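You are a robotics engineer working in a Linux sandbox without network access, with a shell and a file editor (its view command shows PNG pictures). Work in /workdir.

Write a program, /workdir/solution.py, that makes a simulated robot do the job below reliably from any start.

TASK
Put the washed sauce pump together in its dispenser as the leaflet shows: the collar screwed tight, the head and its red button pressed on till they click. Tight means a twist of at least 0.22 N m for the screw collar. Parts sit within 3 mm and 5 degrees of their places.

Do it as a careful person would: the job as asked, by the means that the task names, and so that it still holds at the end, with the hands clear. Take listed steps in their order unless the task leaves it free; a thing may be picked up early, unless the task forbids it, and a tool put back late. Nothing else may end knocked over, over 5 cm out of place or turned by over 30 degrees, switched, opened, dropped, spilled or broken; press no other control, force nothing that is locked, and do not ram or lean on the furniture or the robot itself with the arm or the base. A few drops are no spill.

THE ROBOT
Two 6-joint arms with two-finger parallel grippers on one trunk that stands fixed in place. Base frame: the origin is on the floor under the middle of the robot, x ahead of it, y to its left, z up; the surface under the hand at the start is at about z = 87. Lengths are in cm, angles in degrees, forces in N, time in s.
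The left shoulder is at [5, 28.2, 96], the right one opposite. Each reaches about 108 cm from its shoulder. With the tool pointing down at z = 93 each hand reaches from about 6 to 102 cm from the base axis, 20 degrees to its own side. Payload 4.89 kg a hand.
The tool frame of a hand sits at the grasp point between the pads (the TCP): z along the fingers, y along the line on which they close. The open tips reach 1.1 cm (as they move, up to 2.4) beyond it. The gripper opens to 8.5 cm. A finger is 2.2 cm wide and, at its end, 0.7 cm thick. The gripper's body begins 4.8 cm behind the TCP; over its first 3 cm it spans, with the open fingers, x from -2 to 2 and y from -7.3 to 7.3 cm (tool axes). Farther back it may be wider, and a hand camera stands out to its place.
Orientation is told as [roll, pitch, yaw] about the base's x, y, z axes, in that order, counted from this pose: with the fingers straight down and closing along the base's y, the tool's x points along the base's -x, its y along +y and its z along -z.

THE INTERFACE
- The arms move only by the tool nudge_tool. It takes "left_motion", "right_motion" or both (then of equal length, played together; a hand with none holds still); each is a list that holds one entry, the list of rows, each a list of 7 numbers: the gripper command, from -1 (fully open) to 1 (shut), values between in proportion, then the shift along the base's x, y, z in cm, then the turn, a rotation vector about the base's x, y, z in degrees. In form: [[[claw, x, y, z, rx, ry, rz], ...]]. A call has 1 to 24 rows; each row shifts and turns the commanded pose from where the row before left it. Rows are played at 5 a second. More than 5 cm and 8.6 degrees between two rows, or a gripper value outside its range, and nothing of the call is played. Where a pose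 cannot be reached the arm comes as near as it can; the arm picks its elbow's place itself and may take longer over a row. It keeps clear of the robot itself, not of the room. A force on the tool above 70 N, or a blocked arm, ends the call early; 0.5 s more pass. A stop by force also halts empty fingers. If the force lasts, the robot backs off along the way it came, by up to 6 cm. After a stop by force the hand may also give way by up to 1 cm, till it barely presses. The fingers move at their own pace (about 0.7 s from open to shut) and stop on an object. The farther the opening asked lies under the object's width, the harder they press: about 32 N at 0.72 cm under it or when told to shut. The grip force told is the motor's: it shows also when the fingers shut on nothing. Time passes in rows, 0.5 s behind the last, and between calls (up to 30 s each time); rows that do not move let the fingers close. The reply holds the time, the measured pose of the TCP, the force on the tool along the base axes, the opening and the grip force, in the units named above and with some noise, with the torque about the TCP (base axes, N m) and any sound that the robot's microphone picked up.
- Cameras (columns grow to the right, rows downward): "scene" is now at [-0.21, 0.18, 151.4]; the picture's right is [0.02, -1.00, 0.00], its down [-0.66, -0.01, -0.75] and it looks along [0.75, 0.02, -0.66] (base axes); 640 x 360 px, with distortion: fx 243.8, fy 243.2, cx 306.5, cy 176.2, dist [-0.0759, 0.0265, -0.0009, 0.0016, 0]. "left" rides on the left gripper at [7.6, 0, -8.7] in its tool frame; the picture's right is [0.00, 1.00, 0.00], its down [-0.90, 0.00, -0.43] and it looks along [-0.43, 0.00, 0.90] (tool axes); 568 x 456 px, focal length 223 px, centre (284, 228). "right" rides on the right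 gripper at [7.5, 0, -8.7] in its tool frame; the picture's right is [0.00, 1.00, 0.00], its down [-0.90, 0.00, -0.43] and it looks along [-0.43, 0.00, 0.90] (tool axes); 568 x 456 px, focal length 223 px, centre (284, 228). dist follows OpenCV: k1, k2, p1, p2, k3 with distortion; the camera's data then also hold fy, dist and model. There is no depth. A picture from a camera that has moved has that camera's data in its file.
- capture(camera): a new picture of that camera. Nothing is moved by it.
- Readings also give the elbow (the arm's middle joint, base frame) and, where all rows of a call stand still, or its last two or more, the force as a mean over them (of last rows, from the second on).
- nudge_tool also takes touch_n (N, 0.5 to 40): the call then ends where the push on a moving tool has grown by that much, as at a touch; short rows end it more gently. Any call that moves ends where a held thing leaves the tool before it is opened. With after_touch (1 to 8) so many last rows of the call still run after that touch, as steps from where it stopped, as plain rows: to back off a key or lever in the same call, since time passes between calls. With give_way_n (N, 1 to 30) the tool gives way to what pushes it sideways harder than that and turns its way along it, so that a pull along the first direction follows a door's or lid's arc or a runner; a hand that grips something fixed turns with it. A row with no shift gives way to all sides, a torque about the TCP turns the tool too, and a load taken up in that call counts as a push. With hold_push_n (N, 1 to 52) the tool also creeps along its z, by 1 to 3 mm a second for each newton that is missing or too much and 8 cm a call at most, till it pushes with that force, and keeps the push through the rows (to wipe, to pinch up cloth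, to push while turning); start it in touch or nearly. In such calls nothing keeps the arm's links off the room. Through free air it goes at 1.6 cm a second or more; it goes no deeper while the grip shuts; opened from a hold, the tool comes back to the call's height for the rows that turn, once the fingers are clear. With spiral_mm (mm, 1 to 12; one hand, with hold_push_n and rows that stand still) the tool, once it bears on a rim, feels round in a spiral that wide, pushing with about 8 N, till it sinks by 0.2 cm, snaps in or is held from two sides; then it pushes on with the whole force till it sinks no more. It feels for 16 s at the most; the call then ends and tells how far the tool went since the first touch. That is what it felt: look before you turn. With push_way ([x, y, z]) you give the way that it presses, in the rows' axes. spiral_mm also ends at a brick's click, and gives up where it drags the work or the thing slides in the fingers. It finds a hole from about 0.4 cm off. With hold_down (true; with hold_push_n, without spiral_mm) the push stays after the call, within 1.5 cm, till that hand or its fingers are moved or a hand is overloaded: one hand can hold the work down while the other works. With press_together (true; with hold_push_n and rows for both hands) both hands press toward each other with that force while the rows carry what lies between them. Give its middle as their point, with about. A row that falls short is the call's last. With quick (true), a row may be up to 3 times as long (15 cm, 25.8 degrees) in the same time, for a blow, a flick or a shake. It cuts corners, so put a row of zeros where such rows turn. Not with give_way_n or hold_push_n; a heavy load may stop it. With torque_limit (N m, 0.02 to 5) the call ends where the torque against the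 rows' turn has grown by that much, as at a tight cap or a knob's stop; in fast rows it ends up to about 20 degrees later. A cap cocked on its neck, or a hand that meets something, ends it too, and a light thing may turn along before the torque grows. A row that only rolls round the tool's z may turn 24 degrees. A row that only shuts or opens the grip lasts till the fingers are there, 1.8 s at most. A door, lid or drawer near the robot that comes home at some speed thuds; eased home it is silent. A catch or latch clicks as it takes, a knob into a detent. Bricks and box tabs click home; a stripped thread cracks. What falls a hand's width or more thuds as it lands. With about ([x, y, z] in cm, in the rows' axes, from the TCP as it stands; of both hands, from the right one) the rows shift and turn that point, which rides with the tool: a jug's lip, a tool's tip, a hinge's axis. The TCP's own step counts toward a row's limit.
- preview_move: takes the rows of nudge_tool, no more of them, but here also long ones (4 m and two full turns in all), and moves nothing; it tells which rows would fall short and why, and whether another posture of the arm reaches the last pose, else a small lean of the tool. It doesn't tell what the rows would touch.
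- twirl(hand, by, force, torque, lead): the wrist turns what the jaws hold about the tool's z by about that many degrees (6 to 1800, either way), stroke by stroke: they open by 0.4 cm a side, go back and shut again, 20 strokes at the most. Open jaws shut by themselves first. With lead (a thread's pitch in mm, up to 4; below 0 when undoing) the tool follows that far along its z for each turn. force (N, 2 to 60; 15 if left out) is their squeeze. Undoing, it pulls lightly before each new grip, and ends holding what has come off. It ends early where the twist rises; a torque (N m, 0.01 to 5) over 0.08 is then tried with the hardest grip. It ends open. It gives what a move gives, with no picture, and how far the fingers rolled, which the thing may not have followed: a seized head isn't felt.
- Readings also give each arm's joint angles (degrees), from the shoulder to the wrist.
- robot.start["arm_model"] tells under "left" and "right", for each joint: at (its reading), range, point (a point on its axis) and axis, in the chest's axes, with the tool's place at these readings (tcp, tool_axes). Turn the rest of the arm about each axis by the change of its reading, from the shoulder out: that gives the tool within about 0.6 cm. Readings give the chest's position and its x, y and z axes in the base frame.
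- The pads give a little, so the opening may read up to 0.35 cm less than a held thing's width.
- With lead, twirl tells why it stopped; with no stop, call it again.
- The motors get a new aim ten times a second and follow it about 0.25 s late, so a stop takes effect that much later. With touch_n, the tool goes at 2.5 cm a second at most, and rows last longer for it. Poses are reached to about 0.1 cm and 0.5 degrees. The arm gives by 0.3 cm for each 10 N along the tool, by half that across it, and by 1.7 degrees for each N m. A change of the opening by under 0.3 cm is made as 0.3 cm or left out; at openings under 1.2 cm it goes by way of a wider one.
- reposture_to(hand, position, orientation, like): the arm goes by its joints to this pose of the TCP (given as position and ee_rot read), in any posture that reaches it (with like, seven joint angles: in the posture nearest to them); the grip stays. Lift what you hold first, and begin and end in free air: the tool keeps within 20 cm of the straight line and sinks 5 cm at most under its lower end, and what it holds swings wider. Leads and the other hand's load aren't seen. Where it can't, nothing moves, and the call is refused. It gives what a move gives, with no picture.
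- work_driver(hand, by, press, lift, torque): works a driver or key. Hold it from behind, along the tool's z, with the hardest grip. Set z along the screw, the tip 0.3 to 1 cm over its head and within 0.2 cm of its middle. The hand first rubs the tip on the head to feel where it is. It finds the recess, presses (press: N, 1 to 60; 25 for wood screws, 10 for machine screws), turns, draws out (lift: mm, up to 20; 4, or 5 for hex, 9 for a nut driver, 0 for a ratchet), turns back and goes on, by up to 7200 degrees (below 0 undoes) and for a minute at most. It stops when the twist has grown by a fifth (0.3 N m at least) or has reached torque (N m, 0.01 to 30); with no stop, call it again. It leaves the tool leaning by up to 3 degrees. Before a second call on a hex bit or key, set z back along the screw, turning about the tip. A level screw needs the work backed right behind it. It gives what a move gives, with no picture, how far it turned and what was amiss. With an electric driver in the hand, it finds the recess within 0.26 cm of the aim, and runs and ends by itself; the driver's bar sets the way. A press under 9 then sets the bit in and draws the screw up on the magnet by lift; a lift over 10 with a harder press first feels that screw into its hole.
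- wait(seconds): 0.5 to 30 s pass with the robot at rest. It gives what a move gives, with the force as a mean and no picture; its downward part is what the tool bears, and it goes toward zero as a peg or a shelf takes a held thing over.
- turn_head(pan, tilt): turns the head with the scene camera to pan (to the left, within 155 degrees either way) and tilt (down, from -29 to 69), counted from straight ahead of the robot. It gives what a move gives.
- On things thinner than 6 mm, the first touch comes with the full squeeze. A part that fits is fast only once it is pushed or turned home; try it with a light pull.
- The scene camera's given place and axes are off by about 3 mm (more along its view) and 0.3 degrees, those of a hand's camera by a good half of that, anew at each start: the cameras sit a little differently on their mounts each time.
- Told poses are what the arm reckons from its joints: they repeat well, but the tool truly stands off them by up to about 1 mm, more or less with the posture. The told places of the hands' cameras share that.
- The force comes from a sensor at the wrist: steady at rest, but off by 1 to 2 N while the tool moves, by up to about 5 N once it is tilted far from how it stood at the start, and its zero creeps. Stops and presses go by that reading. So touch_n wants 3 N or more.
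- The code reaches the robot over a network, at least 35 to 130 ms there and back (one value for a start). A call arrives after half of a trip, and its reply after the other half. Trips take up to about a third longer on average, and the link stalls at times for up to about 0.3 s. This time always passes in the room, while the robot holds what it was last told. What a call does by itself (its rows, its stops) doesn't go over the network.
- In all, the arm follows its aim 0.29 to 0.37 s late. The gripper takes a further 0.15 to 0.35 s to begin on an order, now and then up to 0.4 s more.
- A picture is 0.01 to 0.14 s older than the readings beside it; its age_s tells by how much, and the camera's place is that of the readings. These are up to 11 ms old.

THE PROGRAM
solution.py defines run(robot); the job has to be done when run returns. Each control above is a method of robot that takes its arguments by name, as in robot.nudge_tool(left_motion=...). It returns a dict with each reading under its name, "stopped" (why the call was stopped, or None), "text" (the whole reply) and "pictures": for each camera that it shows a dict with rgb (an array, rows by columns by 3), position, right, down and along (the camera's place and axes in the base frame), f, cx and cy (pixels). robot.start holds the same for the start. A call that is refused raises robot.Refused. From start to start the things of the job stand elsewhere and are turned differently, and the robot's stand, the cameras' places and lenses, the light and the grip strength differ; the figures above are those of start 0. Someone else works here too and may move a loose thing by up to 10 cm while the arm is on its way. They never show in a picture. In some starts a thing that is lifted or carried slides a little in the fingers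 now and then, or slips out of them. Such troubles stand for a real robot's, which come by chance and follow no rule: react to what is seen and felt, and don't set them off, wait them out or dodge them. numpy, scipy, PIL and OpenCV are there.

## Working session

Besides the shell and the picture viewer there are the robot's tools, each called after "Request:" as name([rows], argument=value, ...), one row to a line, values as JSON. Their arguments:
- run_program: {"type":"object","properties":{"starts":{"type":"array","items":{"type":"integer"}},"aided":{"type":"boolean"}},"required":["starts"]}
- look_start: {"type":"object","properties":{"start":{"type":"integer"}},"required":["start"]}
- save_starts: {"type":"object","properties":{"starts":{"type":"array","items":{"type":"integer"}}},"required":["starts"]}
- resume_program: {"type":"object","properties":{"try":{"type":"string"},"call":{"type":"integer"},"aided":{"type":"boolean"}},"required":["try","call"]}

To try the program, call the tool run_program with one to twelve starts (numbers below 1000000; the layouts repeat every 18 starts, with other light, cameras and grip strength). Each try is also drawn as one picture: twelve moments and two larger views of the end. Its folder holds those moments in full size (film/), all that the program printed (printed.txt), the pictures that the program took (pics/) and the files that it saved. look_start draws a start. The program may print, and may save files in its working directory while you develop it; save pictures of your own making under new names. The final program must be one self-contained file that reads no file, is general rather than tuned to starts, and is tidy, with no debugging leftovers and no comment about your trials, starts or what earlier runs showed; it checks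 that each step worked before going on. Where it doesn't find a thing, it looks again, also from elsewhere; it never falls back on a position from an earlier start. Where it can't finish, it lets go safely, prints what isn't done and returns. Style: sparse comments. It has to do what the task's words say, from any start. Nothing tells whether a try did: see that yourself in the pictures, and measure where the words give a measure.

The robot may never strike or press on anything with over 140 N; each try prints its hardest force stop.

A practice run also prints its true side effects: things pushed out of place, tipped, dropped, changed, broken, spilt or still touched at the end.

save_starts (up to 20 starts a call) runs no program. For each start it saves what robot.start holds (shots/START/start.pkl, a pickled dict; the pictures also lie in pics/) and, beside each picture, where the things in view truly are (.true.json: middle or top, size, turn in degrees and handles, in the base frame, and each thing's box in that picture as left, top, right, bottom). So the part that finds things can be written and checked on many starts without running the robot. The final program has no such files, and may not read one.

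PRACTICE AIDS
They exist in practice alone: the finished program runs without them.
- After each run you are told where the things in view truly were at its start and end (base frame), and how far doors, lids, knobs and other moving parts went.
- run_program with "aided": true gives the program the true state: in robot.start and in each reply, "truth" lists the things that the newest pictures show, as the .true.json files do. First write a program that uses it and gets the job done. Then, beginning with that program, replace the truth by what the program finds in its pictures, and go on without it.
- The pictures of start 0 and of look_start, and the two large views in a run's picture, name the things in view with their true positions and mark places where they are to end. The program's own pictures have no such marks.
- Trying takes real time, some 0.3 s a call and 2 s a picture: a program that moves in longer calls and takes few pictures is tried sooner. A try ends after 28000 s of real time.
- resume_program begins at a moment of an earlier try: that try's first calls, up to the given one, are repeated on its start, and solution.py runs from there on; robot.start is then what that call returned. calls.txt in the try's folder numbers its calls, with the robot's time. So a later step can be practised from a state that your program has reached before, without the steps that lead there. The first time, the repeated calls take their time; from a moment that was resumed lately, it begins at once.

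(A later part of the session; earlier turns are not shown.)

Request:
run_program(starts=[300,301,302,303,304,305,306,307,308,309,310,311], aided=false)

```text
start 300: the program ran to its end; ended at 889 s after 385 calls; force stops 0; side effects: none; picture: runs/051_start300/film.png
truly, at the start (base frame, cm): neck gasket middle [56.5, 20.5, 88.7], turned -90.0 degrees; pump barrel middle [65.0, 20.5, 92.7], turned -90.0 degrees; valve ball middle [69.5, 26.0, 88.6], turned -163.0 degrees; return spring middle [62.3, 29.5, 90.0], turned -164.0 degrees; pump plunger middle [65.0, -9.5, 92.5], turned -90.0 degrees; guide bush middle [67.7, -4.5, 88.7], turned 23.0 degrees; portion ring middle [63.3, -29.8, 87.6], turned 45.0 degrees; screw collar middle [72.0, -12.1, 89.9], turned -173.0 degrees; pump head middle [47.1, -10.2, 89.3], turned 126.0 degrees; push button middle [66.7, 14.0, 88.5], turned -132.0 degrees; sanitiser spray trigger middle [76.8, -28.7, 109.5], turned to -0.0 degrees (shut 0.0, open 20.0); sauce dispenser middle [56.0, 4.5, 93.4], turned -90.0 degrees; sanitiser spray middle [80.0, -30.5, 100.5], turned -30.0 degrees; sauce pump parts board middle [59.0, 4.5, 88.6], turned -90.0 degrees; striped glass cloth middle [86.6, 44.8, 120.9], its own corners [[96.3, 48.2, 118.6], [91.8, 34.4, 119.2], [91.8, 35.2, 121.6], [73.7, 55.9, 122.2]], 25% lying open; dish cloth middle [61.0, -49.5, 87.1], its own corners [[49.1, -37.7, 87.4], [49.1, -61.4, 87.2], [72.9, -61.4, 87.1], [72.9, -37.6, 87.3]], 100% lying open
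truly, at the end (base frame, cm): pump plunger middle [56.0, 4.5, 102.5], turned -76.0 degrees; portion ring middle [56.0, 4.6, 102.9], turned 70.0 degrees; screw collar middle [56.0, 4.5, 100.0], turned -154.0 degrees; pump head middle [55.9, 1.9, 107.5], turned -91.0 degrees; push button middle [56.0, 4.5, 109.0], turned -146.0 degrees; dish cloth middle [61.0, -49.5, 87.1], its own corners [[49.1, -37.7, 87.4], [49.1, -61.4, 87.2], [72.9, -61.4, 87.1], [72.9, -37.6, 87.3]], 100% lying open; dinner plate middle [61.0, 65.5, 88.2], turned 180.0 degrees; sanitiser spray trigger middle [76.8, -28.7, 109.5], turned to -0.0 degrees (shut 0.0, open 20.0)
truly, parts that move: sanitiser spray trigger turns from 0 (shut) to 20 (open) degrees: -0 at the start, -0 to -0 on the way, -0 at the end
Done.

start 301: the program ran to its end; ended at 903 s after 390 calls; force stops 0; side effects: none; picture: runs/051_start301/film.png
truly, at the start (base frame, cm): neck gasket middle [66.5, 25.5, 88.7], turned -90.0 degrees; pump barrel middle [75.0, 25.5, 92.7], turned -90.0 degrees; valve ball middle [84.7, 28.3, 87.8], turned 62.0 degrees; return spring middle [79.3, 36.1, 90.0], turned -47.0 degrees; pump plunger middle [75.0, -4.5, 92.5], turned -90.0 degrees; guide bush middle [80.0, -1.6, 88.7], turned -99.0 degrees; portion ring middle [74.6, -28.4, 87.6], turned -16.0 degrees; screw collar middle [66.8, -1.5, 90.1], turned -20.0 degrees; pump head middle [83.4, -12.6, 88.5], turned 75.0 degrees; push button middle [60.5, 19.5, 88.5], turned -90.0 degrees; sauce dispenser middle [66.0, 9.5, 93.4], turned -90.0 degrees; sanitiser spray trigger middle [86.8, -23.7, 109.5], turned to -0.0 degrees (shut 0.0, open 20.0); sauce pump parts board middle [69.0,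 9.5, 88.6], turned -90.0 degrees; dish cloth middle [71.0, -44.5, 87.1], its own corners [[59.1, -32.7, 87.4], [59.1, -56.4, 87.2], [82.9, -56.4, 87.1], [82.9, -32.6, 87.3]], 100% lying open; sanitiser spray middle [90.0, -25.5, 100.5], turned -30.0 degrees
truly, at the end (base frame, cm): portion ring middle [66.1, 9.5, 102.9], turned 7.0 degrees; screw collar middle [66.0, 9.5, 100.0], turned -74.0 degrees; pump head middle [66.0, 6.9, 107.5], turned -90.0 degrees; push button middle [66.0, 9.5, 109.0], turned -82.0 degrees
truly, parts that move: sanitiser spray trigger turns from 0 (shut) to 20 (open) degrees: -0 at the start, -0 to -0 on the way, -0 at the end; detergent pump head slides from 0 (shut) to 18 (open) mm: -0 at the start, -0 to -0 on the way, -0 at the end
Done.

start 302: the program ran to its end; ended at 977 s after 411 calls; force stops 0; side effects: none; picture: runs/051_start302/film.png
truly, at the start (base frame, cm): neck gasket middle [56.5, 15.5, 88.7], turned -90.0 degrees; pump barrel middle [65.9, 3.1, 92.7], turned 83.0 degrees; valve ball middle [47.4, 19.8, 88.6], turned 163.0 degrees; return spring middle [61.4, 21.6, 90.0], turned -147.0 degrees; pump plunger middle [65.0, -14.5, 92.5], turned -90.0 degrees; guide bush middle [73.9, -7.2, 87.9], turned -15.0 degrees; portion ring middle [62.2, -34.2, 87.6], turned 139.0 degrees; screw collar middle [57.4, -17.7, 90.1], turned -173.0 degrees; pump head middle [75.3, -24.5, 88.8], turned 9.0 degrees; push button middle [53.8, 9.1, 88.5], turned 44.0 degrees; sanitiser spray trigger middle [76.8, -33.7, 109.5], turned to -0.0 degrees (shut 0.0, open 20.0); sanitiser spray middle [80.0, -35.5, 100.5], turned -30.0 degrees; sauce dispenser middle [56.0, -0.5, 93.4], turned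 -90.0 degrees; dish cloth middle [61.0, -54.5, 87.1], its own corners [[49.1, -42.7, 87.4], [49.1, -66.4, 87.2], [72.9, -66.4, 87.1], [72.9, -42.6, 87.3]], 100% lying open; sauce pump parts board middle [59.0, -0.5, 88.6], turned -90.0 degrees
truly, at the end (base frame, cm): pump plunger middle [56.0, -0.4, 102.5], turned -73.0 degrees; portion ring middle [56.1, -0.4, 102.9], turned -179.0 degrees; screw collar middle [56.0, -0.5, 100.0], turned -173.0 degrees; pump head middle [56.1, -3.1, 107.5], turned -90.0 degrees; push button middle [56.0, -0.4, 109.0], turned 109.0 degrees; dish cloth middle [61.0, -54.5, 87.1], its own corners [[49.1, -42.7, 87.4], [49.1, -66.4, 87.2], [72.9, -66.4, 87.1], [72.9, -42.6, 87.3]], 100% lying open; dinner plate middle [61.0, 60.5, 88.2], turned 180.0 degrees; sanitiser spray trigger middle [76.8, -33.7, 109.5], turned to -0.0 degrees (shut 0.0, open 20.0)
truly, parts that move: sanitiser spray trigger turns from 0 (shut) to 20 (open) degrees: -0 at the start, -0 to -0 on the way, -0 at the end
button: it is no longer where it was seen
Done.

start 303: the program ran to its end; ended at 1006 s after 420 calls; force stops 0; side effects: none; picture: runs/051_start303/film.png
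truly, at the start (base frame, cm): neck gasket middle [56.5, 15.5, 88.7], turned -90.0 degrees; pump barrel middle [65.0, 15.5, 92.7], turned -90.0 degrees; valve ball middle [69.7, 24.4, 88.6], turned 146.0 degrees; return spring middle [43.7, 16.0, 88.0], turned 90.0 degrees; pump plunger middle [65.0, -14.5, 92.5], turned -90.0 degrees; guide bush middle [54.6, -9.7, 88.7], turned -100.0 degrees; portion ring middle [67.8, -33.1, 87.6], turned -77.0 degrees; screw collar middle [56.5, -19.3, 90.1], turned -90.0 degrees; pump head middle [66.6, -23.9, 89.3], turned 23.0 degrees; push button middle [48.4, 9.8, 88.5], turned -107.0 degrees; sanitiser spray trigger middle [76.8, -33.7, 109.5], turned to -0.0 degrees (shut 0.0, open 20.0); sanitiser spray middle [80.0, -35.5, 100.5], turned -30.0 degrees; dish cloth middle [61.0, -54.5, 87.1], its own corners [[49.1, -42.7, 87.4], [49.1, -66.4, 87.2], [72.9, -66.4, 87.1], [72.9, -42.6, 87.3]], 100% lying open; sauce dispenser middle [56.0, -0.5, 93.4], turned -90.0 degrees; sauce pump parts board middle [59.0, -0.5, 88.6], turned -90.0 degrees; steel scourer middle [85.0, -17.5, 89.1]
truly, at the end (base frame, cm): portion ring middle [56.0, -0.4, 102.9], turned -49.0 degrees; screw collar middle [56.1, -0.5, 100.0], turned -87.0 degrees; pump head middle [56.0, -3.1, 107.5], turned -90.0 degrees; push button middle [56.0, -0.5, 109.0], turned -114.0 degrees; dish cloth middle [61.0, -54.5, 87.1], its own corners [[49.1, -42.7, 87.4], [49.1, -66.4, 87.2], [72.9, -66.4, 87.1], [72.9, -42.6, 87.3]], 100% lying open; dinner plate middle [61.0, 60.5, 88.2], turned 180.0 degrees; sanitiser spray trigger middle [76.8, -33.7, 109.5], turned to -0.0 degrees (shut 0.0, open 20.0)
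truly, parts that move: sanitiser spray trigger turns from 0 (shut) to 20 (open) degrees: -0 at the start, -0 to -0 on the way, -0 at the end; detergent pump head slides from 0 (shut) to 18 (open) mm: -0 at the start, -0 to -0 on the way, -0 at the end
spring: it slipped out of the fingers
Done.

start 304: the program ran to its end; ended at 1195 s after 498 calls; force stops 0; side effects: none; picture: runs/051_start304/film.png
truly, at the start (base frame, cm): neck gasket middle [66.5, 10.5, 88.7], turned -90.0 degrees; pump barrel middle [75.0, 10.5, 92.7], turned -90.0 degrees; valve ball middle [71.1, 20.5, 88.6], turned 142.0 degrees; return spring middle [60.6, 15.4, 90.0], turned 13.0 degrees; pump plunger middle [75.0, -19.5, 92.5], turned -90.0 degrees; guide bush middle [79.8, 0.4, 88.7], turned 33.0 degrees; portion ring middle [76.2, -37.2, 87.6], turned 14.0 degrees; screw collar middle [66.9, -20.8, 90.1], turned 44.0 degrees; pump head middle [76.8, -27.9, 89.3], turned 28.0 degrees; push button middle [57.6, 5.2, 88.5], turned 165.0 degrees; sauce dispenser middle [66.0, -5.5, 93.4], turned -90.0 degrees; sauce pump parts board middle [69.0, -5.5, 88.6], turned -90.0 degrees; sanitiser spray trigger middle [86.8, -38.7, 109.5], turned to -0.0 degrees (shut 0.0, open 20.0)
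truly, at the end (base frame, cm): portion ring middle [66.0, -5.4, 102.9], turned 115.0 degrees; screw collar middle [66.0, -5.4, 100.0], turned 41.0 degrees; pump head middle [65.9, -8.1, 107.5], turned -91.0 degrees; push button middle [65.9, -5.4, 109.0], turned 158.0 degrees
truly, parts that move: sanitiser spray trigger turns from 0 (shut) to 20 (open) degrees: -0 at the start, -0 to -0 on the way, -0 at the end; detergent pump head slides from 0 (shut) to 18 (open) mm: -0 at the start, -0 to -0 on the way, -0 at the end
spring: it slipped out of the fingers
bush: it is no longer where it was seen
head: it slipped out of the fingers
Done.

start 305: the program ran to its end; ended at 903 s after 389 calls; force stops 0; side effects: none; picture: runs/051_start305/film.png
truly, at the start (base frame, cm): neck gasket middle [61.5, 15.5, 88.7], turned -90.0 degrees; pump barrel middle [69.9, 12.0, 92.7], turned -123.0 degrees; valve ball middle [68.9, 20.1, 88.6], turned 99.0 degrees; return spring middle [52.5, 26.7, 90.0], turned -121.0 degrees; pump plunger middle [70.0, -14.5, 92.5], turned -90.0 degrees; guide bush middle [61.5, -11.5, 88.8], turned -90.0 degrees; portion ring middle [70.3, -29.3, 88.4], turned -48.0 degrees; screw collar middle [71.9, -2.4, 90.1], turned -100.0 degrees; pump head middle [52.9, -15.8, 89.3], turned -87.0 degrees; push button middle [58.2, 9.6, 88.5], turned -174.0 degrees; sauce dispenser middle [61.0, -0.5, 93.4], turned -90.0 degrees; sanitiser spray trigger middle [81.8, -33.7, 109.5], turned to -0.0 degrees (shut 0.0, open 20.0); sauce pump parts board middle [64.0, -0.5, 88.6], turned -90.0 degrees
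truly, at the end (base frame, cm): portion ring middle [60.9, -0.6, 102.9], turned -24.0 degrees; screw collar middle [60.9, -0.5, 100.0], turned -109.0 degrees; pump head middle [60.9, -3.3, 107.5], turned -89.0 degrees; push button middle [60.9, -0.6, 109.0], turned -154.0 degrees; dish cloth middle [66.0, -54.5, 87.1], its own corners [[54.1, -42.7, 87.4], [54.1, -66.4, 87.2], [77.9, -66.4, 87.1], [77.9, -42.6, 87.3]], 100% lying open; dinner plate middle [66.0, 60.5, 88.2], turned 180.0 degrees
truly, parts that move: sanitiser spray trigger turns from 0 (shut) to 20 (open) degrees: -0 at the start, -0 to -0 on the way, -0 at the end; detergent pump head slides from 0 (shut) to 18 (open) mm: -0 at the start, -0 to -0 on the way, -0 at the end
Done.

start 306: the program ran to its end; ended at 1050 s after 425 calls; force stops 0; side effects: none; picture: runs/051_start306/film.png
truly, at the start (base frame, cm): neck gasket middle [66.5, 20.5, 88.7], turned -90.0 degrees; pump barrel middle [75.9, 5.9, 92.7], turned 170.0 degrees; valve ball middle [55.6, 25.8, 87.8], turned 91.0 degrees; return spring middle [83.3, 18.2, 88.0], turned 93.0 degrees; pump plunger middle [75.0, -9.5, 92.5], turned -90.0 degrees; guide bush middle [83.4, 4.6, 87.9], turned 83.0 degrees; portion ring middle [71.1, -29.7, 87.6], turned -162.0 degrees; screw collar middle [64.9, -12.1, 90.1], turned 171.0 degrees; pump head middle [82.2, -15.4, 88.8], turned 86.0 degrees; push button middle [57.3, 15.7, 88.5], turned -125.0 degrees; sauce dispenser middle [66.0, 4.5, 93.4], turned -90.0 degrees; sauce pump parts board middle [69.0, 4.5, 88.6], turned -90.0 degrees
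truly, at the end (base frame, cm): portion ring middle [66.0, 4.6, 102.9], turned -135.0 degrees; screw collar middle [66.0, 4.6, 100.0], turned 175.0 degrees; pump head middle [65.9, 2.0, 107.5], turned -92.0 degrees; push button middle [65.9, 4.6, 109.0], turned -131.0 degrees
truly, parts that move: sanitiser spray trigger turns from 0 (shut) to 20 (open) degrees: -0 at the start, -0 to -0 on the way, -0 at the end; detergent pump head slides from 0 (shut) to 18 (open) mm: -0 at the start, -0 to -0 on the way, -0 at the end
Done.

start 307: the program ran to its end; ended at 1016 s after 402 calls; force stops 0; side effects: none; picture: runs/051_start307/film.png
truly, at the start (base frame, cm): neck gasket middle [56.5, 15.5, 88.7], turned -90.0 degrees; pump barrel middle [65.0, 15.5, 92.7], turned -90.0 degrees; valve ball middle [50.3, 14.0, 88.6], turned -155.0 degrees; return spring middle [73.4, 22.9, 88.0], turned 89.0 degrees; pump plunger middle [65.0, -14.5, 92.5], turned -90.0 degrees; guide bush middle [70.4, -9.9, 88.7], turned -169.0 degrees; portion ring middle [74.5, -27.1, 87.6], turned -102.0 degrees; screw collar middle [56.5, -19.3, 90.1], turned -90.0 degrees; pump head middle [65.0, -23.7, 89.7], turned -90.0 degrees; push button middle [46.3, 1.6, 88.2], turned 103.0 degrees; sauce dispenser middle [56.0, -0.5, 93.4], turned -90.0 degrees; sauce pump parts board middle [59.0, -0.5, 88.6], turned -90.0 degrees; sanitiser spray middle [80.0, -35.5, 100.5], turned -30.0 degrees; dish cloth middle [61.0, -54.5, 87.1], its own corners [[49.1, -42.7, 87.4], [49.1, -66.4, 87.2], [72.9, -66.4, 87.1], [72.9, -42.6, 87.3]], 100% lying open; steel scourer middle [85.0, -17.5, 89.1]
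truly, at the end (base frame, cm): portion ring middle [56.1, -0.5, 102.9], turned 38.0 degrees; screw collar middle [56.0, -0.5, 100.0], turned -83.0 degrees; pump head middle [56.1, -3.2, 107.5], turned -89.0 degrees; push button middle [56.0, -0.5, 109.0], turned 108.0 degrees; dish cloth middle [61.0, -54.5, 87.1], its own corners [[49.1, -42.7, 87.4], [49.1, -66.4, 87.2], [72.9, -66.4, 87.1], [72.9, -42.6, 87.3]], 100% lying open; dinner plate middle [61.0, 60.5, 88.2], turned 180.0 degrees; sanitiser spray trigger middle [76.8, -33.7, 109.5], turned to -0.0 degrees (shut 0.0, open 20.0)
truly, parts that move: sanitiser spray trigger turns from 0 (shut) to 20 (open) degrees: -0 at the start, -0 to -0 on the way, -0 at the end; detergent pump head slides from 0 (shut) to 18 (open) mm: -0 at the start, -0 to -0 on the way, -0 at the end
spring: the fingers met something on the way down
Done.

start 308: the program ran to its end; ended at 926 s after 399 calls; force stops 0; side effects: none; picture: runs/051_start308/film.png
truly, at the start (base frame, cm): neck gasket middle [56.5, 5.5, 88.7], turned -90.0 degrees; pump barrel middle [65.0, 5.5, 92.7], turned -90.0 degrees; valve ball middle [69.7, 15.5, 88.6], turned -134.0 degrees; return spring middle [51.8, 14.0, 90.0], turned -130.0 degrees; pump plunger middle [65.0, -24.5, 92.5], turned -90.0 degrees; guide bush middle [68.5, -13.3, 88.7], turned 129.0 degrees; portion ring middle [72.4, -37.0, 87.6], turned 149.0 degrees; screw collar middle [58.1, -27.6, 90.1], turned -13.0 degrees; pump head middle [65.0, -33.7, 89.7], turned -90.0 degrees; push button middle [71.5, 0.3, 88.3], turned -21.0 degrees; striped glass cloth middle [86.6, 29.8, 120.9], its own corners [[96.2, 33.3, 118.6], [91.8, 19.4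, 119.2], [91.7, 20.2, 121.6], [73.7, 40.9, 122.2]], 25% lying open; sauce dispenser middle [56.0, -10.5, 93.4], turned -90.0 degrees; sanitiser spray trigger middle [76.8, -43.7, 109.5], turned to -0.0 degrees (shut 0.0, open 20.0); sauce pump parts board middle [59.0, -10.5, 88.6], turned -90.0 degrees; sauce pump leaflet middle [86.4, 0.9, 100.3], turned -94.0 degrees
truly, at the end (base frame, cm): portion ring middle [56.0, -10.4, 102.9], turned 167.0 degrees; screw collar middle [56.0, -10.4, 100.0], turned -9.0 degrees; pump head middle [56.1, -13.1, 107.5], turned -88.0 degrees; push button middle [56.0, -10.4, 109.0], turned -57.0 degrees; dinner plate middle [61.0, 50.5, 88.2], turned -180.0 degrees; sanitiser spray trigger middle [76.8, -43.7, 109.5], turned to -0.0 degrees (shut 0.0, open 20.0); dish cloth middle [61.0, -64.5, 87.1], its own corners [[49.1, -52.7, 87.4], [49.1, -76.4, 87.2], [73.0, -76.4, 87.1], [73.0, -52.6, 87.3]], 100% lying open
truly, parts that move: sanitiser spray trigger turns from 0 (shut) to 20 (open) degrees: -0 at the start, -0 to -0 on the way, -0 at the end; detergent pump head slides from 0 (shut) to 18 (open) mm: -0 at the start, -0 to -0 on the way, -0 at the end
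gasket: the fingers did not close on it
Done.

start 309: the program ran to its end; ended at 907 s after 388 calls; force stops 0; side effects: none; picture: runs/051_start309/film.png
truly, at the start (base frame, cm): neck gasket middle [56.5, 15.5, 88.7], turned -90.0 degrees; pump barrel middle [64.1, 12.4, 92.7], turned -35.0 degrees; valve ball middle [48.4, 28.1, 88.6], turned 116.0 degrees; return spring middle [61.2, 23.6, 90.0], turned 113.0 degrees; pump plunger middle [65.0, -14.5, 92.5], turned -90.0 degrees; guide bush middle [73.4, -17.5, 87.9], turned 66.0 degrees; portion ring middle [68.4, -33.7, 87.6], turned -86.0 degrees; screw collar middle [56.6, -12.0, 90.1], turned 116.0 degrees; pump head middle [57.8, -22.4, 89.3], turned 89.0 degrees; push button middle [50.5, 9.5, 88.5], turned -90.0 degrees; sanitiser spray trigger middle [76.8, -33.7, 109.5], turned to -0.0 degrees (shut 0.0, open 20.0); sauce dispenser middle [56.0, -0.5, 93.4], turned -90.0 degrees; sauce pump parts board middle [59.0, -0.5, 88.6], turned -90.0 degrees; sanitiser spray middle [80.0, -35.5, 100.5], turned -30.0 degrees
truly, at the end (base frame, cm): pump plunger middle [56.0, -0.6, 102.5], turned -77.0 degrees; portion ring middle [56.0, -0.6, 102.9], turned -80.0 degrees; screw collar middle [56.0, -0.5, 100.0], turned 76.0 degrees; pump head middle [55.9, -3.2, 107.5], turned -91.0 degrees; push button middle [55.9, -0.6, 109.0], turned -86.0 degrees; dish cloth middle [61.0, -54.5, 87.1], its own corners [[49.1, -42.7, 87.4], [49.1, -66.4, 87.2], [72.9, -66.4, 87.1], [72.9, -42.6, 87.3]], 100% lying open; dinner plate middle [61.0, 60.5, 88.2], turned 180.0 degrees; sanitiser spray trigger middle [76.8, -33.7, 109.5], turned to -0.0 degrees (shut 0.0, open 20.0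)
truly, parts that move: sanitiser spray trigger turns from 0 (shut) to 20 (open) degrees: -0 at the start, -0 to -0 on the way, -0 at the end
Done.

start 310: the program ran to its end; ended at 873 s after 396 calls; force stops 0; side effects: none; picture: runs/051_start310/film.png
truly, at the start (base frame, cm): neck gasket middle [56.5, 15.5, 88.7], turned -90.0 degrees; pump barrel middle [65.0, 15.5, 92.7], turned -90.0 degrees; valve ball middle [61.8, 23.4, 88.6], turned 89.0 degrees; return spring middle [69.1, 23.7, 90.0], turned 104.0 degrees; pump plunger middle [65.0, -14.5, 92.5], turned -90.0 degrees; guide bush middle [67.5, 0.9, 88.7], turned -171.0 degrees; portion ring middle [61.8, -33.6, 87.6], turned -119.0 degrees; screw collar middle [70.0, -8.8, 90.1], turned 12.0 degrees; pump head middle [52.5, -20.7, 89.3], turned -40.0 degrees; push button middle [46.4, -4.6, 88.3], turned 179.0 degrees; sanitiser spray trigger middle [76.8, -33.7, 109.5], turned to -0.0 degrees (shut 0.0, open 20.0); sauce dispenser middle [56.0, -0.5, 93.4], turned -90.0 degrees; sanitiser spray middle [80.0, -35.5, 100.5], turned -30.0 degrees; sauce pump parts board middle [59.0, -0.5, 88.6], turned -90.0 degrees; dish cloth middle [61.0, -54.5, 87.1], its own corners [[49.1, -42.7, 87.4], [49.1, -66.4, 87.2], [72.9, -66.4, 87.1], [72.9, -42.6, 87.3]], 100% lying open; steel scourer middle [85.0, -17.5, 89.1]
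truly, at the end (base frame, cm): neck gasket middle [56.0, -0.6, 99.0], turned -108.0 degrees; pump barrel middle [56.0, -0.5, 95.9], turned -111.0 degrees; pump plunger middle [56.0, -0.5, 102.5], turned 37.0 degrees; guide bush middle [56.0, -0.5, 100.9], turned -173.0 degrees; portion ring middle [56.1, -0.5, 102.9], turned -81.0 degrees; screw collar middle [56.0, -0.5, 100.0], turned 14.0 degrees; pump head middle [56.0, -3.2, 107.6], turned -91.0 degrees; push button middle [56.0, -0.5, 109.0], turned -161.0 degrees; dish cloth middle [61.0, -54.5, 87.1], its own corners [[49.1, -42.7, 87.4], [49.1, -66.4, 87.2], [72.9, -66.4, 87.1], [72.9, -42.6, 87.3]], 100% lying open; dinner plate middle [61.0, 60.5, 88.2], turned 180.0 degrees; sanitiser spray trigger middle [76.8, -33.7, 109.5], turned to -0.0 degrees (shut 0.0, open 20.0)
truly, parts that move: sanitiser spray trigger turns from 0 (shut) to 20 (open) degrees: -0 at the start, -0 to -0 on the way, -0 at the end
Done.

start 311: the program ran to its end; ended at 1048 s after 414 calls; force stops 0; side effects: none; picture: runs/051_start311/film.png
truly, at the start (base frame, cm): neck gasket middle [71.5, 5.5, 88.7], turned -90.0 degrees; pump barrel middle [77.7, 2.9, 92.7], turned -99.0 degrees; valve ball middle [63.3, 14.5, 88.6], turned -42.0 degrees; return spring middle [59.7, 5.8, 88.0], turned -90.0 degrees; pump plunger middle [80.0, -24.5, 92.5], turned -90.0 degrees; guide bush middle [89.9, -7.6, 87.9], turned -78.0 degrees; portion ring middle [66.4, -34.9, 88.4], turned -177.0 degrees; screw collar middle [68.4, -28.6, 90.1], turned 82.0 degrees; pump head middle [80.0, -33.7, 89.7], turned -90.0 degrees; push button middle [62.6, -0.9, 88.5], turned -119.0 degrees; sanitiser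 spray trigger middle [91.8, -43.7, 109.5], turned to -0.0 degrees (shut 0.0, open 20.0); sauce dispenser middle [71.0, -10.5, 93.4], turned -90.0 degrees; sauce pump parts board middle [74.0, -10.5, 88.6], turned -90.0 degrees
truly, at the end (base frame, cm): pump barrel middle [70.9, -10.5, 95.9], turned -109.0 degrees; valve ball middle [70.9, -10.5, 92.2], turned -73.0 degrees; return spring middle [70.9, -10.4, 95.5], turned 106.0 degrees; pump plunger middle [70.9, -10.5, 102.5], turned -85.0 degrees; guide bush middle [70.9, -10.5, 100.9], turned 145.0 degrees; portion ring middle [71.0, -10.5, 102.9], turned -142.0 degrees; screw collar middle [71.0, -10.5, 100.0], turned 90.0 degrees; pump head middle [71.0, -13.2, 107.5], turned -89.0 degrees; push button middle [70.9, -10.5, 109.0], turned -96.0 degrees
truly, parts that move: sanitiser spray trigger turns from 0 (shut) to 20 (open) degrees: -0 at the start, -0 to -0 on the way, -0 at the end; detergent pump head slides from 0 (shut) to 18 (open) mm: -0 at the start, -0 to -0 on the way, -0 at the end
Done.
```

```bash
cd /workdir; for s in 303 304; do tail -22 runs/051_start$s/calls.txt | tr '\n' ';'; echo; done; cat > solution.py <<'EOF'
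def run(robot):
    seen = {}
    for camera in ('left', 'right', 'scene'):
        for t in robot.capture(camera=camera)['truth']:
            if 'tilt' in t:
                seen[t['name']] = (t['centre'], t['tilt'])
    print(seen)
EOF
```

```text
399 963.5 s nudge_tool;400 963.6 s capture;401 968.2 s nudge_tool;402 968.4 s capture;403 973.0 s nudge_tool;404 973.1 s capture;405 974.7 s nudge_tool;406 974.9 s capture;407 979.5 s nudge_tool;408 979.6 s capture;409 984.3 s nudge_tool;410 984.4 s capture;411 990.1 s nudge_tool;412 990.2 s capture;413 993.0 s nudge_tool;414 993.1 s capture;415 996.0 s nudge_tool;416 996.1 s capture;417 998.7 s nudge_tool;418 998.8 s capture;419 1004.5 s nudge_tool;420 1005.5 s nudge_tool;
477 1154.0 s nudge_tool;478 1154.0 s capture;479 1158.6 s nudge_tool;480 1158.7 s capture;481 1163.3 s nudge_tool;482 1163.3 s capture;483 1164.8 s nudge_tool;484 1164.9 s capture;485 1169.5 s nudge_tool;486 1169.5 s capture;487 1174.2 s nudge_tool;488 1174.2 s capture;489 1179.7 s nudge_tool;490 1179.8 s capture;491 1182.5 s nudge_tool;492 1182.6 s capture;493 1185.3 s nudge_tool;494 1185.4 s capture;495 1188.0 s nudge_tool;496 1188.0 s capture;497 1193.8 s nudge_tool;498 1195.3 s nudge_tool;
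```

View /workdir/runs/051_start304/film.png

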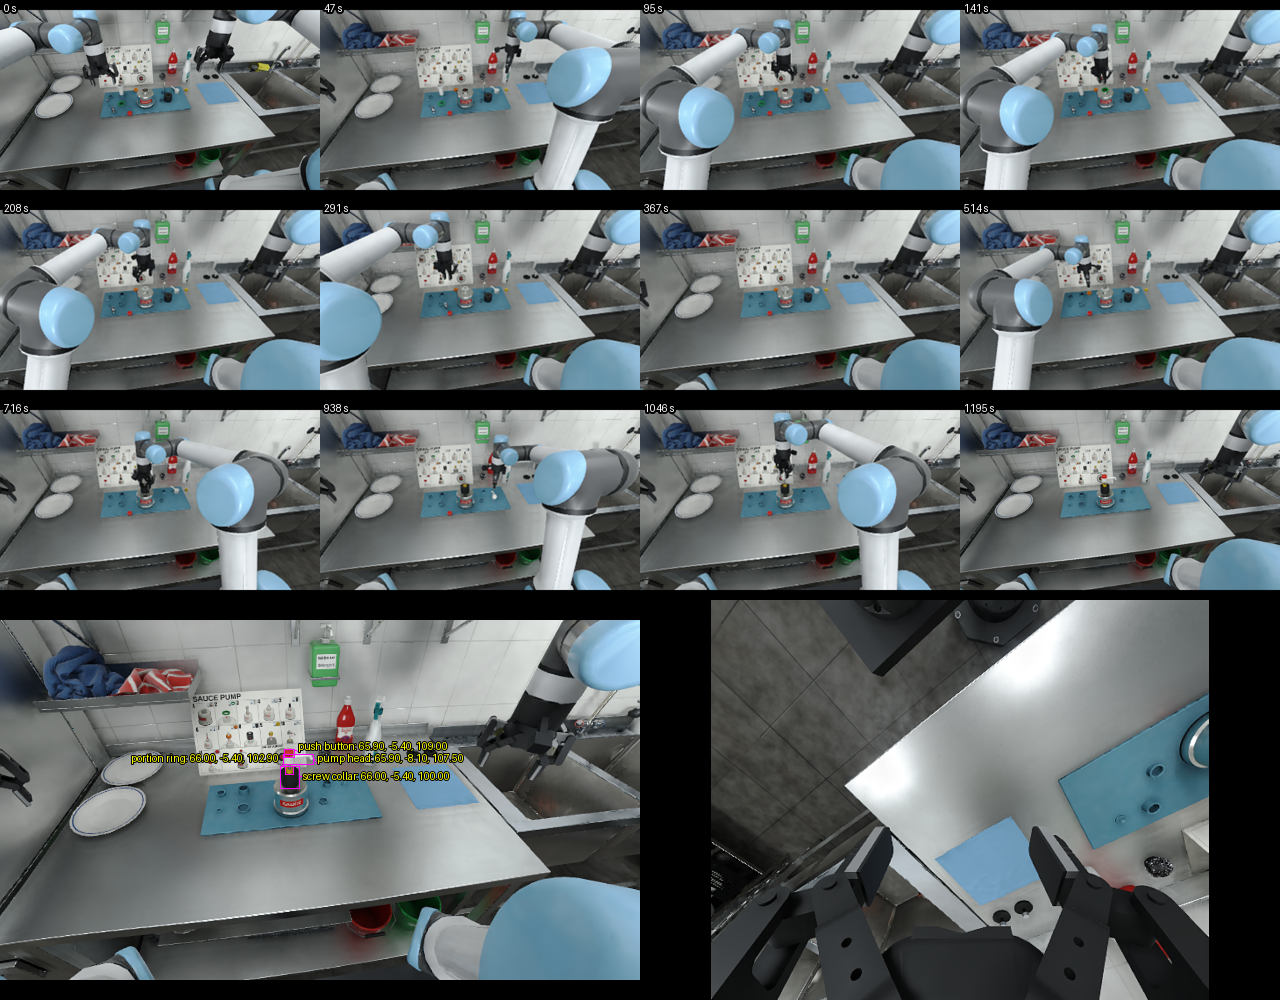

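Request:
resume_program(try="051_start304", call=270, aided=true)

```text
start 304: the program ran to its end; ended at 634 s after 3 calls; force stops 0; side effects: pump collar is still touched; picture: runs/052_start304/film.png
truly, at the start (base frame, cm): neck gasket middle [66.5, 10.5, 88.7], turned -90.0 degrees; pump barrel middle [75.0, 10.5, 92.7], turned -90.0 degrees; valve ball middle [71.1, 20.5, 88.6], turned 142.0 degrees; return spring middle [60.6, 15.4, 90.0], turned 13.0 degrees; pump plunger middle [75.0, -19.5, 92.5], turned -90.0 degrees; guide bush middle [79.8, 0.4, 88.7], turned 33.0 degrees; portion ring middle [76.2, -37.2, 87.6], turned 14.0 degrees; screw collar middle [66.9, -20.8, 90.1], turned 44.0 degrees; pump head middle [76.8, -27.9, 89.3], turned 28.0 degrees; push button middle [57.6, 5.2, 88.5], turned 165.0 degrees; sauce dispenser middle [66.0, -5.5, 93.4], turned -90.0 degrees; sauce pump parts board middle [69.0, -5.5, 88.6], turned -90.0 degrees; sanitiser spray trigger middle [86.8, -38.7, 109.5], turned to -0.0 degrees (shut 0.0, open 20.0)
truly, at the end (base frame, cm): pump barrel middle [65.9, -5.5, 95.9], turned -110.0 degrees; pump plunger middle [65.9, -5.6, 102.5], turned -88.0 degrees; guide bush middle [65.9, -5.5, 100.9], turned 28.0 degrees; portion ring middle [76.2, -37.2, 87.6], turned 14.0 degrees; screw collar middle [65.9, -5.5, 106.0], turned 53.0 degrees; pump head middle [76.8, -27.9, 89.3], turned 28.0 degrees; push button middle [57.6, 5.2, 88.5], turned 165.0 degrees; sauce dispenser middle [66.0, -5.5, 93.4], turned -90.0 degrees; sauce pump parts board middle [69.0, -5.5, 88.6], turned -90.0 degrees; sauce pump leaflet middle [97.8, 7.3, 100.3], turned -90.0 degrees; steel scourer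 middle [95.0, -22.5, 89.1]; sanitiser spray trigger middle [86.8, -38.7, 109.5], turned to -0.0 degrees (shut 0.0, open 20.0); sanitiser spray middle [90.0, -40.5, 100.5], turned -30.0 degrees
truly, parts that move: sanitiser spray trigger turns from 0 (shut) to 20 (open) degrees: -0 at the start, -0 to -0 on the way, -0 at the end; detergent pump head slides from 0 (shut) to 18 (open) mm: -0 at the start, -0 to -0 on the way, -0 at the end
{'neck gasket': ([65.9, -5.5, 99.0], 0), 'pump barrel': ([65.9, -5.5, 95.9], 0), 'valve ball': ([65.8, -5.5, 92.2], 29), 'return spring': ([65.9, -5.5, 95.5], 0), 'pump plunger': ([65.9, -5.6, 102.5], 0), 'guide bush': ([65.9, -5.5, 100.9], 0), 'portion ring': ([76.2, -37.2, 87.6], 0), 'screw collar': ([65.9, -5.5, 106.0], 1), 'pump head': ([76.8, -27.9, 89.3], 0), 'push button': ([57.6, 5.2, 88.5], 0), 'sauce dispenser': ([66.0, -5.5, 93.4], 0), 'sauce pump parts board': ([69.0, -5.5, 88.6], 0), 'sauce pump leaflet': ([97.8, 7.3, 100.3], 0), 'sanitiser spray': ([90.0, -40.5, 100.5], 0)}
```

Request:
resume_program(try="051_start303", call=215, aided=true)

```text
start 303: the program ran to its end; ended at 535 s after 3 calls; force stops 0; side effects: none; picture: runs/053_start303/film.png
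truly, at the start (base frame, cm): neck gasket middle [56.5, 15.5, 88.7], turned -90.0 degrees; pump barrel middle [65.0, 15.5, 92.7], turned -90.0 degrees; valve ball middle [69.7, 24.4, 88.6], turned 146.0 degrees; return spring middle [43.7, 16.0, 88.0], turned 90.0 degrees; pump plunger middle [65.0, -14.5, 92.5], turned -90.0 degrees; guide bush middle [54.6, -9.7, 88.7], turned -100.0 degrees; portion ring middle [67.8, -33.1, 87.6], turned -77.0 degrees; screw collar middle [56.5, -19.3, 90.1], turned -90.0 degrees; pump head middle [66.6, -23.9, 89.3], turned 23.0 degrees; push button middle [48.4, 9.8, 88.5], turned -107.0 degrees; sanitiser spray trigger middle [76.8, -33.7, 109.5], turned to -0.0 degrees (shut 0.0, open 20.0); sanitiser spray middle [80.0, -35.5, 100.5], turned -30.0 degrees; dish cloth middle [61.0, -54.5, 87.1], its own corners [[49.1, -42.7, 87.4], [49.1, -66.4, 87.2], [72.9, -66.4, 87.1], [72.9, -42.6, 87.3]], 100% lying open; sauce dispenser middle [56.0, -0.5, 93.4], turned -90.0 degrees; sauce pump parts board middle [59.0, -0.5, 88.6], turned -90.0 degrees; steel scourer middle [85.0, -17.5, 89.1]
truly, at the end (base frame, cm): pump barrel middle [56.0, -0.5, 95.9], turned -101.0 degrees; pump plunger middle [55.9, -0.6, 102.5], turned -76.0 degrees; guide bush middle [56.0, -0.5, 100.9], turned -158.0 degrees; portion ring middle [67.8, -33.1, 87.6], turned -77.0 degrees; screw collar middle [56.5, -19.3, 90.1], turned -90.0 degrees; pump head middle [66.6, -23.9, 89.3], turned 23.0 degrees; push button middle [48.4, 9.8, 88.5], turned -107.0 degrees; sauce dispenser middle [56.0, -0.5, 93.4], turned -90.0 degrees; sauce pump parts board middle [59.0, -0.5, 88.6], turned -90.0 degrees; sanitiser spray middle [80.0, -35.5, 100.5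], turned -30.0 degrees; steel scourer middle [85.0, -17.5, 89.1]; washing-up liquid middle [93.0, -27.5, 98.2], turned -90.0 degrees; dish cloth middle [61.0, -54.5, 87.1], its own corners [[49.1, -42.7, 87.4], [49.1, -66.4, 87.2], [72.9, -66.4, 87.1], [72.9, -42.6, 87.3]], 100% lying open; sauce pump leaflet middle [85.3, 8.6, 100.3], turned -89.0 degrees; dinner plate middle [61.0, 60.5, 88.2], turned 180.0 degrees
truly, parts that move: sanitiser spray trigger turns from 0 (shut) to 20 (open) degrees: -0 at the start, -0 to -0 on the way, -0 at the end
{'neck gasket': ([56.0, -0.5, 99.0], 0), 'pump barrel': ([56.0, -0.5, 95.9], 0), 'return spring': ([56.0, -0.5, 95.5], 0), 'pump plunger': ([55.9, -0.6, 102.5], 0), 'guide bush': ([56.0, -0.5, 100.9], 0), 'portion ring': ([67.8, -33.1, 87.6], 0), 'screw collar': ([56.5, -19.3, 90.1], 0), 'pump head': ([66.6, -23.9, 89.3], 0), 'push button': ([48.4, 9.8, 88.5], 0), 'sauce dispenser': ([56.0, -0.5, 93.4], 0), 'sauce pump parts board': ([59.0, -0.5, 88.6], 0), 'sanitiser spray': ([80.0, -35.5, 100.5], 0), 'washing-up liquid': ([93.0, -27.5, 98.2], 0), 'sauce pump leaflet': ([85.3, 8.6, 100.3], 0), 'dinner plate': ([61.0, 60.5, 88.2], 0)}
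```

```bash
cd /workdir; cp v/solution_clean_ctx8b.py solution.py; cmp solution.py runs/051_start300/solution.py && echo identical
```

```text
identical
```

Request:
run_program(starts=[312,313,314,315,316,317], aided=false)

```text
start 312: the program ran to its end; ended at 939 s after 401 calls; force stops 0; side effects: none; picture: runs/054_start312/film.png
truly, at the start (base frame, cm): neck gasket middle [66.5, 20.5, 88.7], turned -90.0 degrees; pump barrel middle [75.0, 20.5, 92.7], turned -90.0 degrees; valve ball middle [81.9, 23.6, 87.8], turned -90.0 degrees; return spring middle [69.2, 29.2, 90.0], turned 93.0 degrees; pump plunger middle [75.0, -9.5, 92.5], turned -90.0 degrees; guide bush middle [82.1, -10.6, 88.3], turned 98.0 degrees; portion ring middle [57.7, -25.2, 88.1], turned 108.0 degrees; screw collar middle [77.0, 9.3, 90.1], turned -97.0 degrees; pump head middle [57.9, -14.0, 89.3], turned 165.0 degrees; push button middle [60.5, 14.5, 88.5], turned -90.0 degrees; sanitiser spray trigger middle [86.8, -28.7, 109.5], turned to -0.0 degrees (shut 0.0, open 20.0); sauce dispenser middle [66.0, 4.5, 93.4], turned -90.0 degrees; dish cloth middle [71.0, -49.5, 87.1], its own corners [[59.1, -37.7, 87.4], [59.1, -61.4, 87.2], [82.9, -61.4, 87.1], [82.9, -37.6, 87.3]], 100% lying open; sauce pump parts board middle [69.0, 4.5, 88.6], turned -90.0 degrees; sanitiser spray middle [90.0, -30.5, 100.5], turned -30.0 degrees
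truly, at the end (base frame, cm): portion ring middle [66.0, 4.5, 102.9], turned -151.0 degrees; screw collar middle [66.0, 4.5, 100.0], turned -119.0 degrees; pump head middle [65.9, 1.8, 107.5], turned -91.0 degrees; push button middle [65.9, 4.5, 109.0], turned -80.0 degrees
truly, parts that move: sanitiser spray trigger turns from 0 (shut) to 20 (open) degrees: -0 at the start, -0 to -0 on the way, -0 at the end; detergent pump head slides from 0 (shut) to 18 (open) mm: -0 at the start, -0 to -0 on the way, -0 at the end
Done.

start 313: the program ran to its end; ended at 854 s after 376 calls; force stops 0; side effects: none; picture: runs/054_start313/film.png
truly, at the start (base frame, cm): neck gasket middle [56.5, 5.5, 88.7], turned -90.0 degrees; pump barrel middle [63.2, 2.8, 92.7], turned 105.0 degrees; valve ball middle [57.4, 16.6, 88.6], turned -31.0 degrees; return spring middle [48.9, 2.5, 90.0], turned -112.0 degrees; pump plunger middle [65.0, -24.5, 92.5], turned -90.0 degrees; guide bush middle [69.5, -5.1, 88.7], turned -18.0 degrees; portion ring middle [71.5, -36.5, 88.2], turned 13.0 degrees; screw collar middle [74.8, -29.2, 89.3], turned -168.0 degrees; pump head middle [49.4, -22.7, 89.3], turned 103.0 degrees; push button middle [46.5, -5.2, 88.3], turned 62.0 degrees; sanitiser spray trigger middle [76.8, -43.7, 109.5], turned to -0.0 degrees (shut 0.0, open 20.0); sauce dispenser middle [56.0, -10.5, 93.4], turned -90.0 degrees; sauce pump parts board middle [59.0, -10.5, 88.6], turned -90.0 degrees; sanitiser spray middle [80.0, -45.5, 100.5], turned -30.0 degrees
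truly, at the end (base frame, cm): pump barrel middle [56.1, -10.5, 95.9], turned 91.0 degrees; valve ball middle [56.1, -10.5, 92.2], turned -109.0 degrees; return spring middle [56.1, -10.5, 95.5], turned -103.0 degrees; pump plunger middle [56.1, -10.5, 102.5], turned -70.0 degrees; guide bush middle [56.1, -10.5, 100.9], turned -42.0 degrees; portion ring middle [56.2, -10.5, 102.9], turned 106.0 degrees; screw collar middle [56.1, -10.5, 100.0], turned -169.0 degrees; pump head middle [56.1, -13.1, 107.5], turned -91.0 degrees; push button middle [56.1, -10.4, 109.0], turned 69.0 degrees; dinner plate middle [61.0, 50.5, 88.2], turned -180.0 degrees; sanitiser spray trigger middle [76.8, -43.7, 109.5], turned to -0.0 degrees (shut 0.0, open 20.0); dish cloth middle [61.0, -64.5, 87.1], its own corners [[49.1, -52.7, 87.4], [49.1, -76.4, 87.2], [73.0, -76.4, 87.1], [73.0, -52.6, 87.3]], 100% lying open
truly, parts that move: sanitiser spray trigger turns from 0 (shut) to 20 (open) degrees: -0 at the start, -0 to -0 on the way, -0 at the end
Done.

start 314: the program ran to its end; ended at 892 s after 377 calls; force stops 0; side effects: none; picture: runs/054_start314/film.png
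truly, at the start (base frame, cm): neck gasket middle [56.5, 15.5, 88.7], turned -90.0 degrees; pump barrel middle [65.8, 8.4, 92.7], turned -79.0 degrees; valve ball middle [69.3, 21.1, 88.6], turned 14.0 degrees; return spring middle [68.7, 13.6, 90.0], turned 174.0 degrees; pump plunger middle [65.0, -14.5, 92.5], turned -90.0 degrees; guide bush middle [70.5, -20.2, 88.7], turned 75.0 degrees; portion ring middle [67.9, -33.7, 87.6], turned -86.0 degrees; screw collar middle [70.4, -9.8, 90.1], turned 86.0 degrees; pump head middle [53.3, -18.0, 89.3], turned -22.0 degrees; push button middle [46.2, -2.1, 88.2], turned 156.0 degrees; sanitiser spray trigger middle [76.8, -33.7, 109.5], turned to -0.0 degrees (shut 0.0, open 20.0); sauce dispenser middle [56.0, -0.5, 93.4], turned -90.0 degrees; sanitiser spray middle [80.0, -35.5, 100.5], turned -30.0 degrees; sauce pump parts board middle [59.0, -0.5, 88.6], turned -90.0 degrees; dish cloth middle [61.0, -54.5, 87.1], its own corners [[49.1, -42.7, 87.4], [49.1, -66.4, 87.2], [72.9, -66.4, 87.1], [72.9, -42.6, 87.3]], 100% lying open; detergent pump head middle [92.5, -17.5, 134.3], slid to -0.0 (shut 0.0, open 1.8)
truly, at the end (base frame, cm): pump barrel middle [55.9, -0.5, 95.9], turned -87.0 degrees; valve ball middle [55.9, -0.5, 92.2], turned 26.0 degrees; return spring middle [55.9, -0.5, 95.5], turned 158.0 degrees; pump plunger middle [55.9, -0.4, 102.5], turned -68.0 degrees; guide bush middle [56.0, -0.4, 100.9], turned 94.0 degrees; portion ring middle [56.0, -0.4, 102.9], turned -81.0 degrees; screw collar middle [56.0, -0.5, 100.0], turned 82.0 degrees; pump head middle [55.9, -3.1, 107.5], turned -91.0 degrees; push button middle [55.9, -0.4, 109.0], turned 153.0 degrees; dish cloth middle [61.0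, -54.5, 87.1], its own corners [[49.1, -42.7, 87.4], [49.1, -66.4, 87.2], [72.9, -66.4, 87.1], [72.9, -42.6, 87.3]], 100% lying open; dinner plate middle [61.0, 60.5, 88.2], turned 180.0 degrees; sanitiser spray trigger middle [76.8, -33.7, 109.5], turned to -0.0 degrees (shut 0.0, open 20.0)
truly, parts that move: sanitiser spray trigger turns from 0 (shut) to 20 (open) degrees: -0 at the start, -0 to -0 on the way, -0 at the end; detergent pump head slides from 0 (shut) to 18 (open) mm: -0 at the start, -0 to -0 on the way, -0 at the end
Done.

start 315: the program ran to its end; ended at 1033 s after 453 calls; force stops 0; side effects: none; picture: runs/054_start315/film.png
truly, at the start (base frame, cm): neck gasket middle [56.5, 20.5, 88.7], turned -90.0 degrees; pump barrel middle [65.0, 20.5, 92.7], turned -90.0 degrees; valve ball middle [61.0, 29.7, 88.6], turned -9.0 degrees; return spring middle [69.7, 17.8, 90.0], turned 6.0 degrees; pump plunger middle [65.0, -9.5, 92.5], turned -90.0 degrees; guide bush middle [69.8, 2.0, 88.7], turned -91.0 degrees; portion ring middle [62.5, -29.2, 87.6], turned -136.0 degrees; screw collar middle [58.2, -16.1, 90.1], turned -161.0 degrees; pump head middle [47.9, -11.0, 89.3], turned 84.0 degrees; push button middle [48.9, 17.1, 88.5], turned 158.0 degrees; sanitiser spray trigger middle [76.8, -28.7, 109.5], turned to -0.0 degrees (shut 0.0, open 20.0); sauce dispenser middle [56.0, 4.5, 93.4], turned -90.0 degrees; sauce pump parts board middle [59.0, 4.5, 88.6], turned -90.0 degrees
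truly, at the end (base frame, cm): pump plunger middle [56.0, 4.6, 102.5], turned 151.0 degrees; portion ring middle [56.0, 4.6, 102.9], turned -103.0 degrees; screw collar middle [56.0, 4.5, 100.0], turned -149.0 degrees; pump head middle [56.0, 1.9, 107.5], turned -89.0 degrees; push button middle [55.9, 4.5, 109.0], turned 144.0 degrees; dish cloth middle [61.0, -49.5, 87.1], its own corners [[49.1, -37.7, 87.4], [49.1, -61.4, 87.2], [72.9, -61.4, 87.1], [72.9, -37.6, 87.3]], 100% lying open; dinner plate middle [61.0, 65.5, 88.2], turned 180.0 degrees; sanitiser spray trigger middle [76.8, -28.7, 109.5], turned to -0.0 degrees (shut 0.0, open 20.0)
truly, parts that move: sanitiser spray trigger turns from 0 (shut) to 20 (open) degrees: -0 at the start, -0 to -0 on the way, -0 at the end
spring: it slipped out of the fingers
ring: it slipped out of the fingers
Done.

start 316: the program ran to its end; ended at 874 s after 378 calls; force stops 0; side effects: none; picture: runs/054_start316/film.png
truly, at the start (base frame, cm): neck gasket middle [66.5, 5.5, 88.7], turned -90.0 degrees; pump barrel middle [75.0, 5.5, 92.7], turned -90.0 degrees; valve ball middle [68.2, 11.6, 88.6], turned 104.0 degrees; return spring middle [61.7, 7.6, 90.0], turned 170.0 degrees; pump plunger middle [75.0, -24.5, 92.5], turned -90.0 degrees; guide bush middle [76.7, -2.9, 88.7], turned 59.0 degrees; portion ring middle [66.5, -36.7, 88.4], turned -90.0 degrees; screw collar middle [77.8, -11.1, 90.1], turned -129.0 degrees; pump head middle [79.3, -34.6, 89.3], turned -35.0 degrees; push button middle [60.5, -0.5, 88.5], turned -90.0 degrees; sanitiser spray trigger middle [86.8, -43.7, 109.5], turned to -0.0 degrees (shut 0.0, open 20.0); sauce dispenser middle [66.0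, -10.5, 93.4], turned -90.0 degrees; sanitiser spray middle [90.0, -45.5, 100.5], turned -30.0 degrees
truly, at the end (base frame, cm): pump barrel middle [66.0, -10.5, 95.9], turned -107.0 degrees; valve ball middle [66.0, -10.5, 92.2], turned 27.0 degrees; return spring middle [65.9, -10.5, 95.5], turned 165.0 degrees; pump plunger middle [66.0, -10.5, 102.5], turned -77.0 degrees; guide bush middle [66.0, -10.5, 100.9], turned -4.0 degrees; portion ring middle [66.0, -10.5, 102.9], turned -70.0 degrees; screw collar middle [66.1, -10.5, 100.0], turned -145.0 degrees; pump head middle [66.0, -13.1, 107.5], turned -91.0 degrees; push button middle [66.0, -10.5, 109.0], turned -51.0 degrees
truly, parts that move: sanitiser spray trigger turns from 0 (shut) to 20 (open) degrees: -0 at the start, -0 to -0 on the way, -0 at the end; detergent pump head slides from 0 (shut) to 18 (open) mm: -0 at the start, -0 to -0 on the way, -0 at the end
Done.

start 317: the program ran to its end; ended at 911 s after 386 calls; force stops 0; side effects: none; picture: runs/054_start317/film.png
truly, at the start (base frame, cm): neck gasket middle [61.5, 15.5, 88.7], turned -90.0 degrees; pump barrel middle [68.3, 12.5, 92.7], turned -32.0 degrees; valve ball middle [59.7, 30.7, 87.8], turned -53.0 degrees; return spring middle [55.8, 17.9, 90.0], turned -143.0 degrees; pump plunger middle [70.0, -14.5, 92.5], turned -90.0 degrees; guide bush middle [79.6, -17.0, 87.9], turned 10.0 degrees; portion ring middle [70.6, -33.9, 87.6], turned -32.0 degrees; screw collar middle [61.5, -19.3, 90.1], turned -90.0 degrees; pump head middle [74.9, -23.1, 89.2], turned -4.0 degrees; push button middle [54.1, 8.4, 88.5], turned 14.0 degrees; sauce dispenser middle [61.0, -0.5, 93.4], turned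 -90.0 degrees; sanitiser spray trigger middle [81.8, -33.7, 109.5], turned to -0.0 degrees (shut 0.0, open 20.0); sauce pump parts board middle [64.0, -0.5, 88.6], turned -90.0 degrees; dish cloth middle [66.0, -54.5, 87.1], its own corners [[54.1, -42.7, 87.4], [54.1, -66.4, 87.2], [78.0, -66.4, 87.1], [78.0, -42.6, 87.3]], 100% lying open; sanitiser spray middle [85.0, -35.5, 100.5], turned -30.0 degrees
truly, at the end (base frame, cm): pump plunger middle [61.0, -0.5, 102.5], turned -74.0 degrees; portion ring middle [61.0, -0.5, 102.9], turned 8.0 degrees; screw collar middle [61.0, -0.5, 100.0], turned -82.0 degrees; pump head middle [61.0, -3.2, 107.5], turned -90.0 degrees; push button middle [61.0, -0.5, 109.0], turned 10.0 degrees; dish cloth middle [66.0, -54.5, 87.1], its own corners [[54.1, -42.7, 87.4], [54.1, -66.4, 87.2], [78.0, -66.4, 87.1], [78.0, -42.6, 87.3]], 100% lying open; dinner plate middle [66.0, 60.5, 88.2], turned -180.0 degrees
truly, parts that move: sanitiser spray trigger turns from 0 (shut) to 20 (open) degrees: -0 at the start, -0 to -0 on the way, -0 at the end; detergent pump head slides from 0 (shut) to 18 (open) mm: -0 at the start, -0 to -0 on the way, -0 at the end
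Done.
```

```bash
cd /workdir; cmp solution.py runs/054_start317/solution.py && echo identical; cat runs/051_*/printed.txt runs/054_*/printed.txt | sort | uniq -c
```

```text
identical
     18 Done.
      1 bush: it is no longer where it was seen
      1 button: it is no longer where it was seen
      1 gasket: the fingers did not close on it
      1 head: it slipped out of the fingers
      1 ring: it slipped out of the fingers
      3 spring: it slipped out of the fingers
      1 spring: the fingers met something on the way down
```

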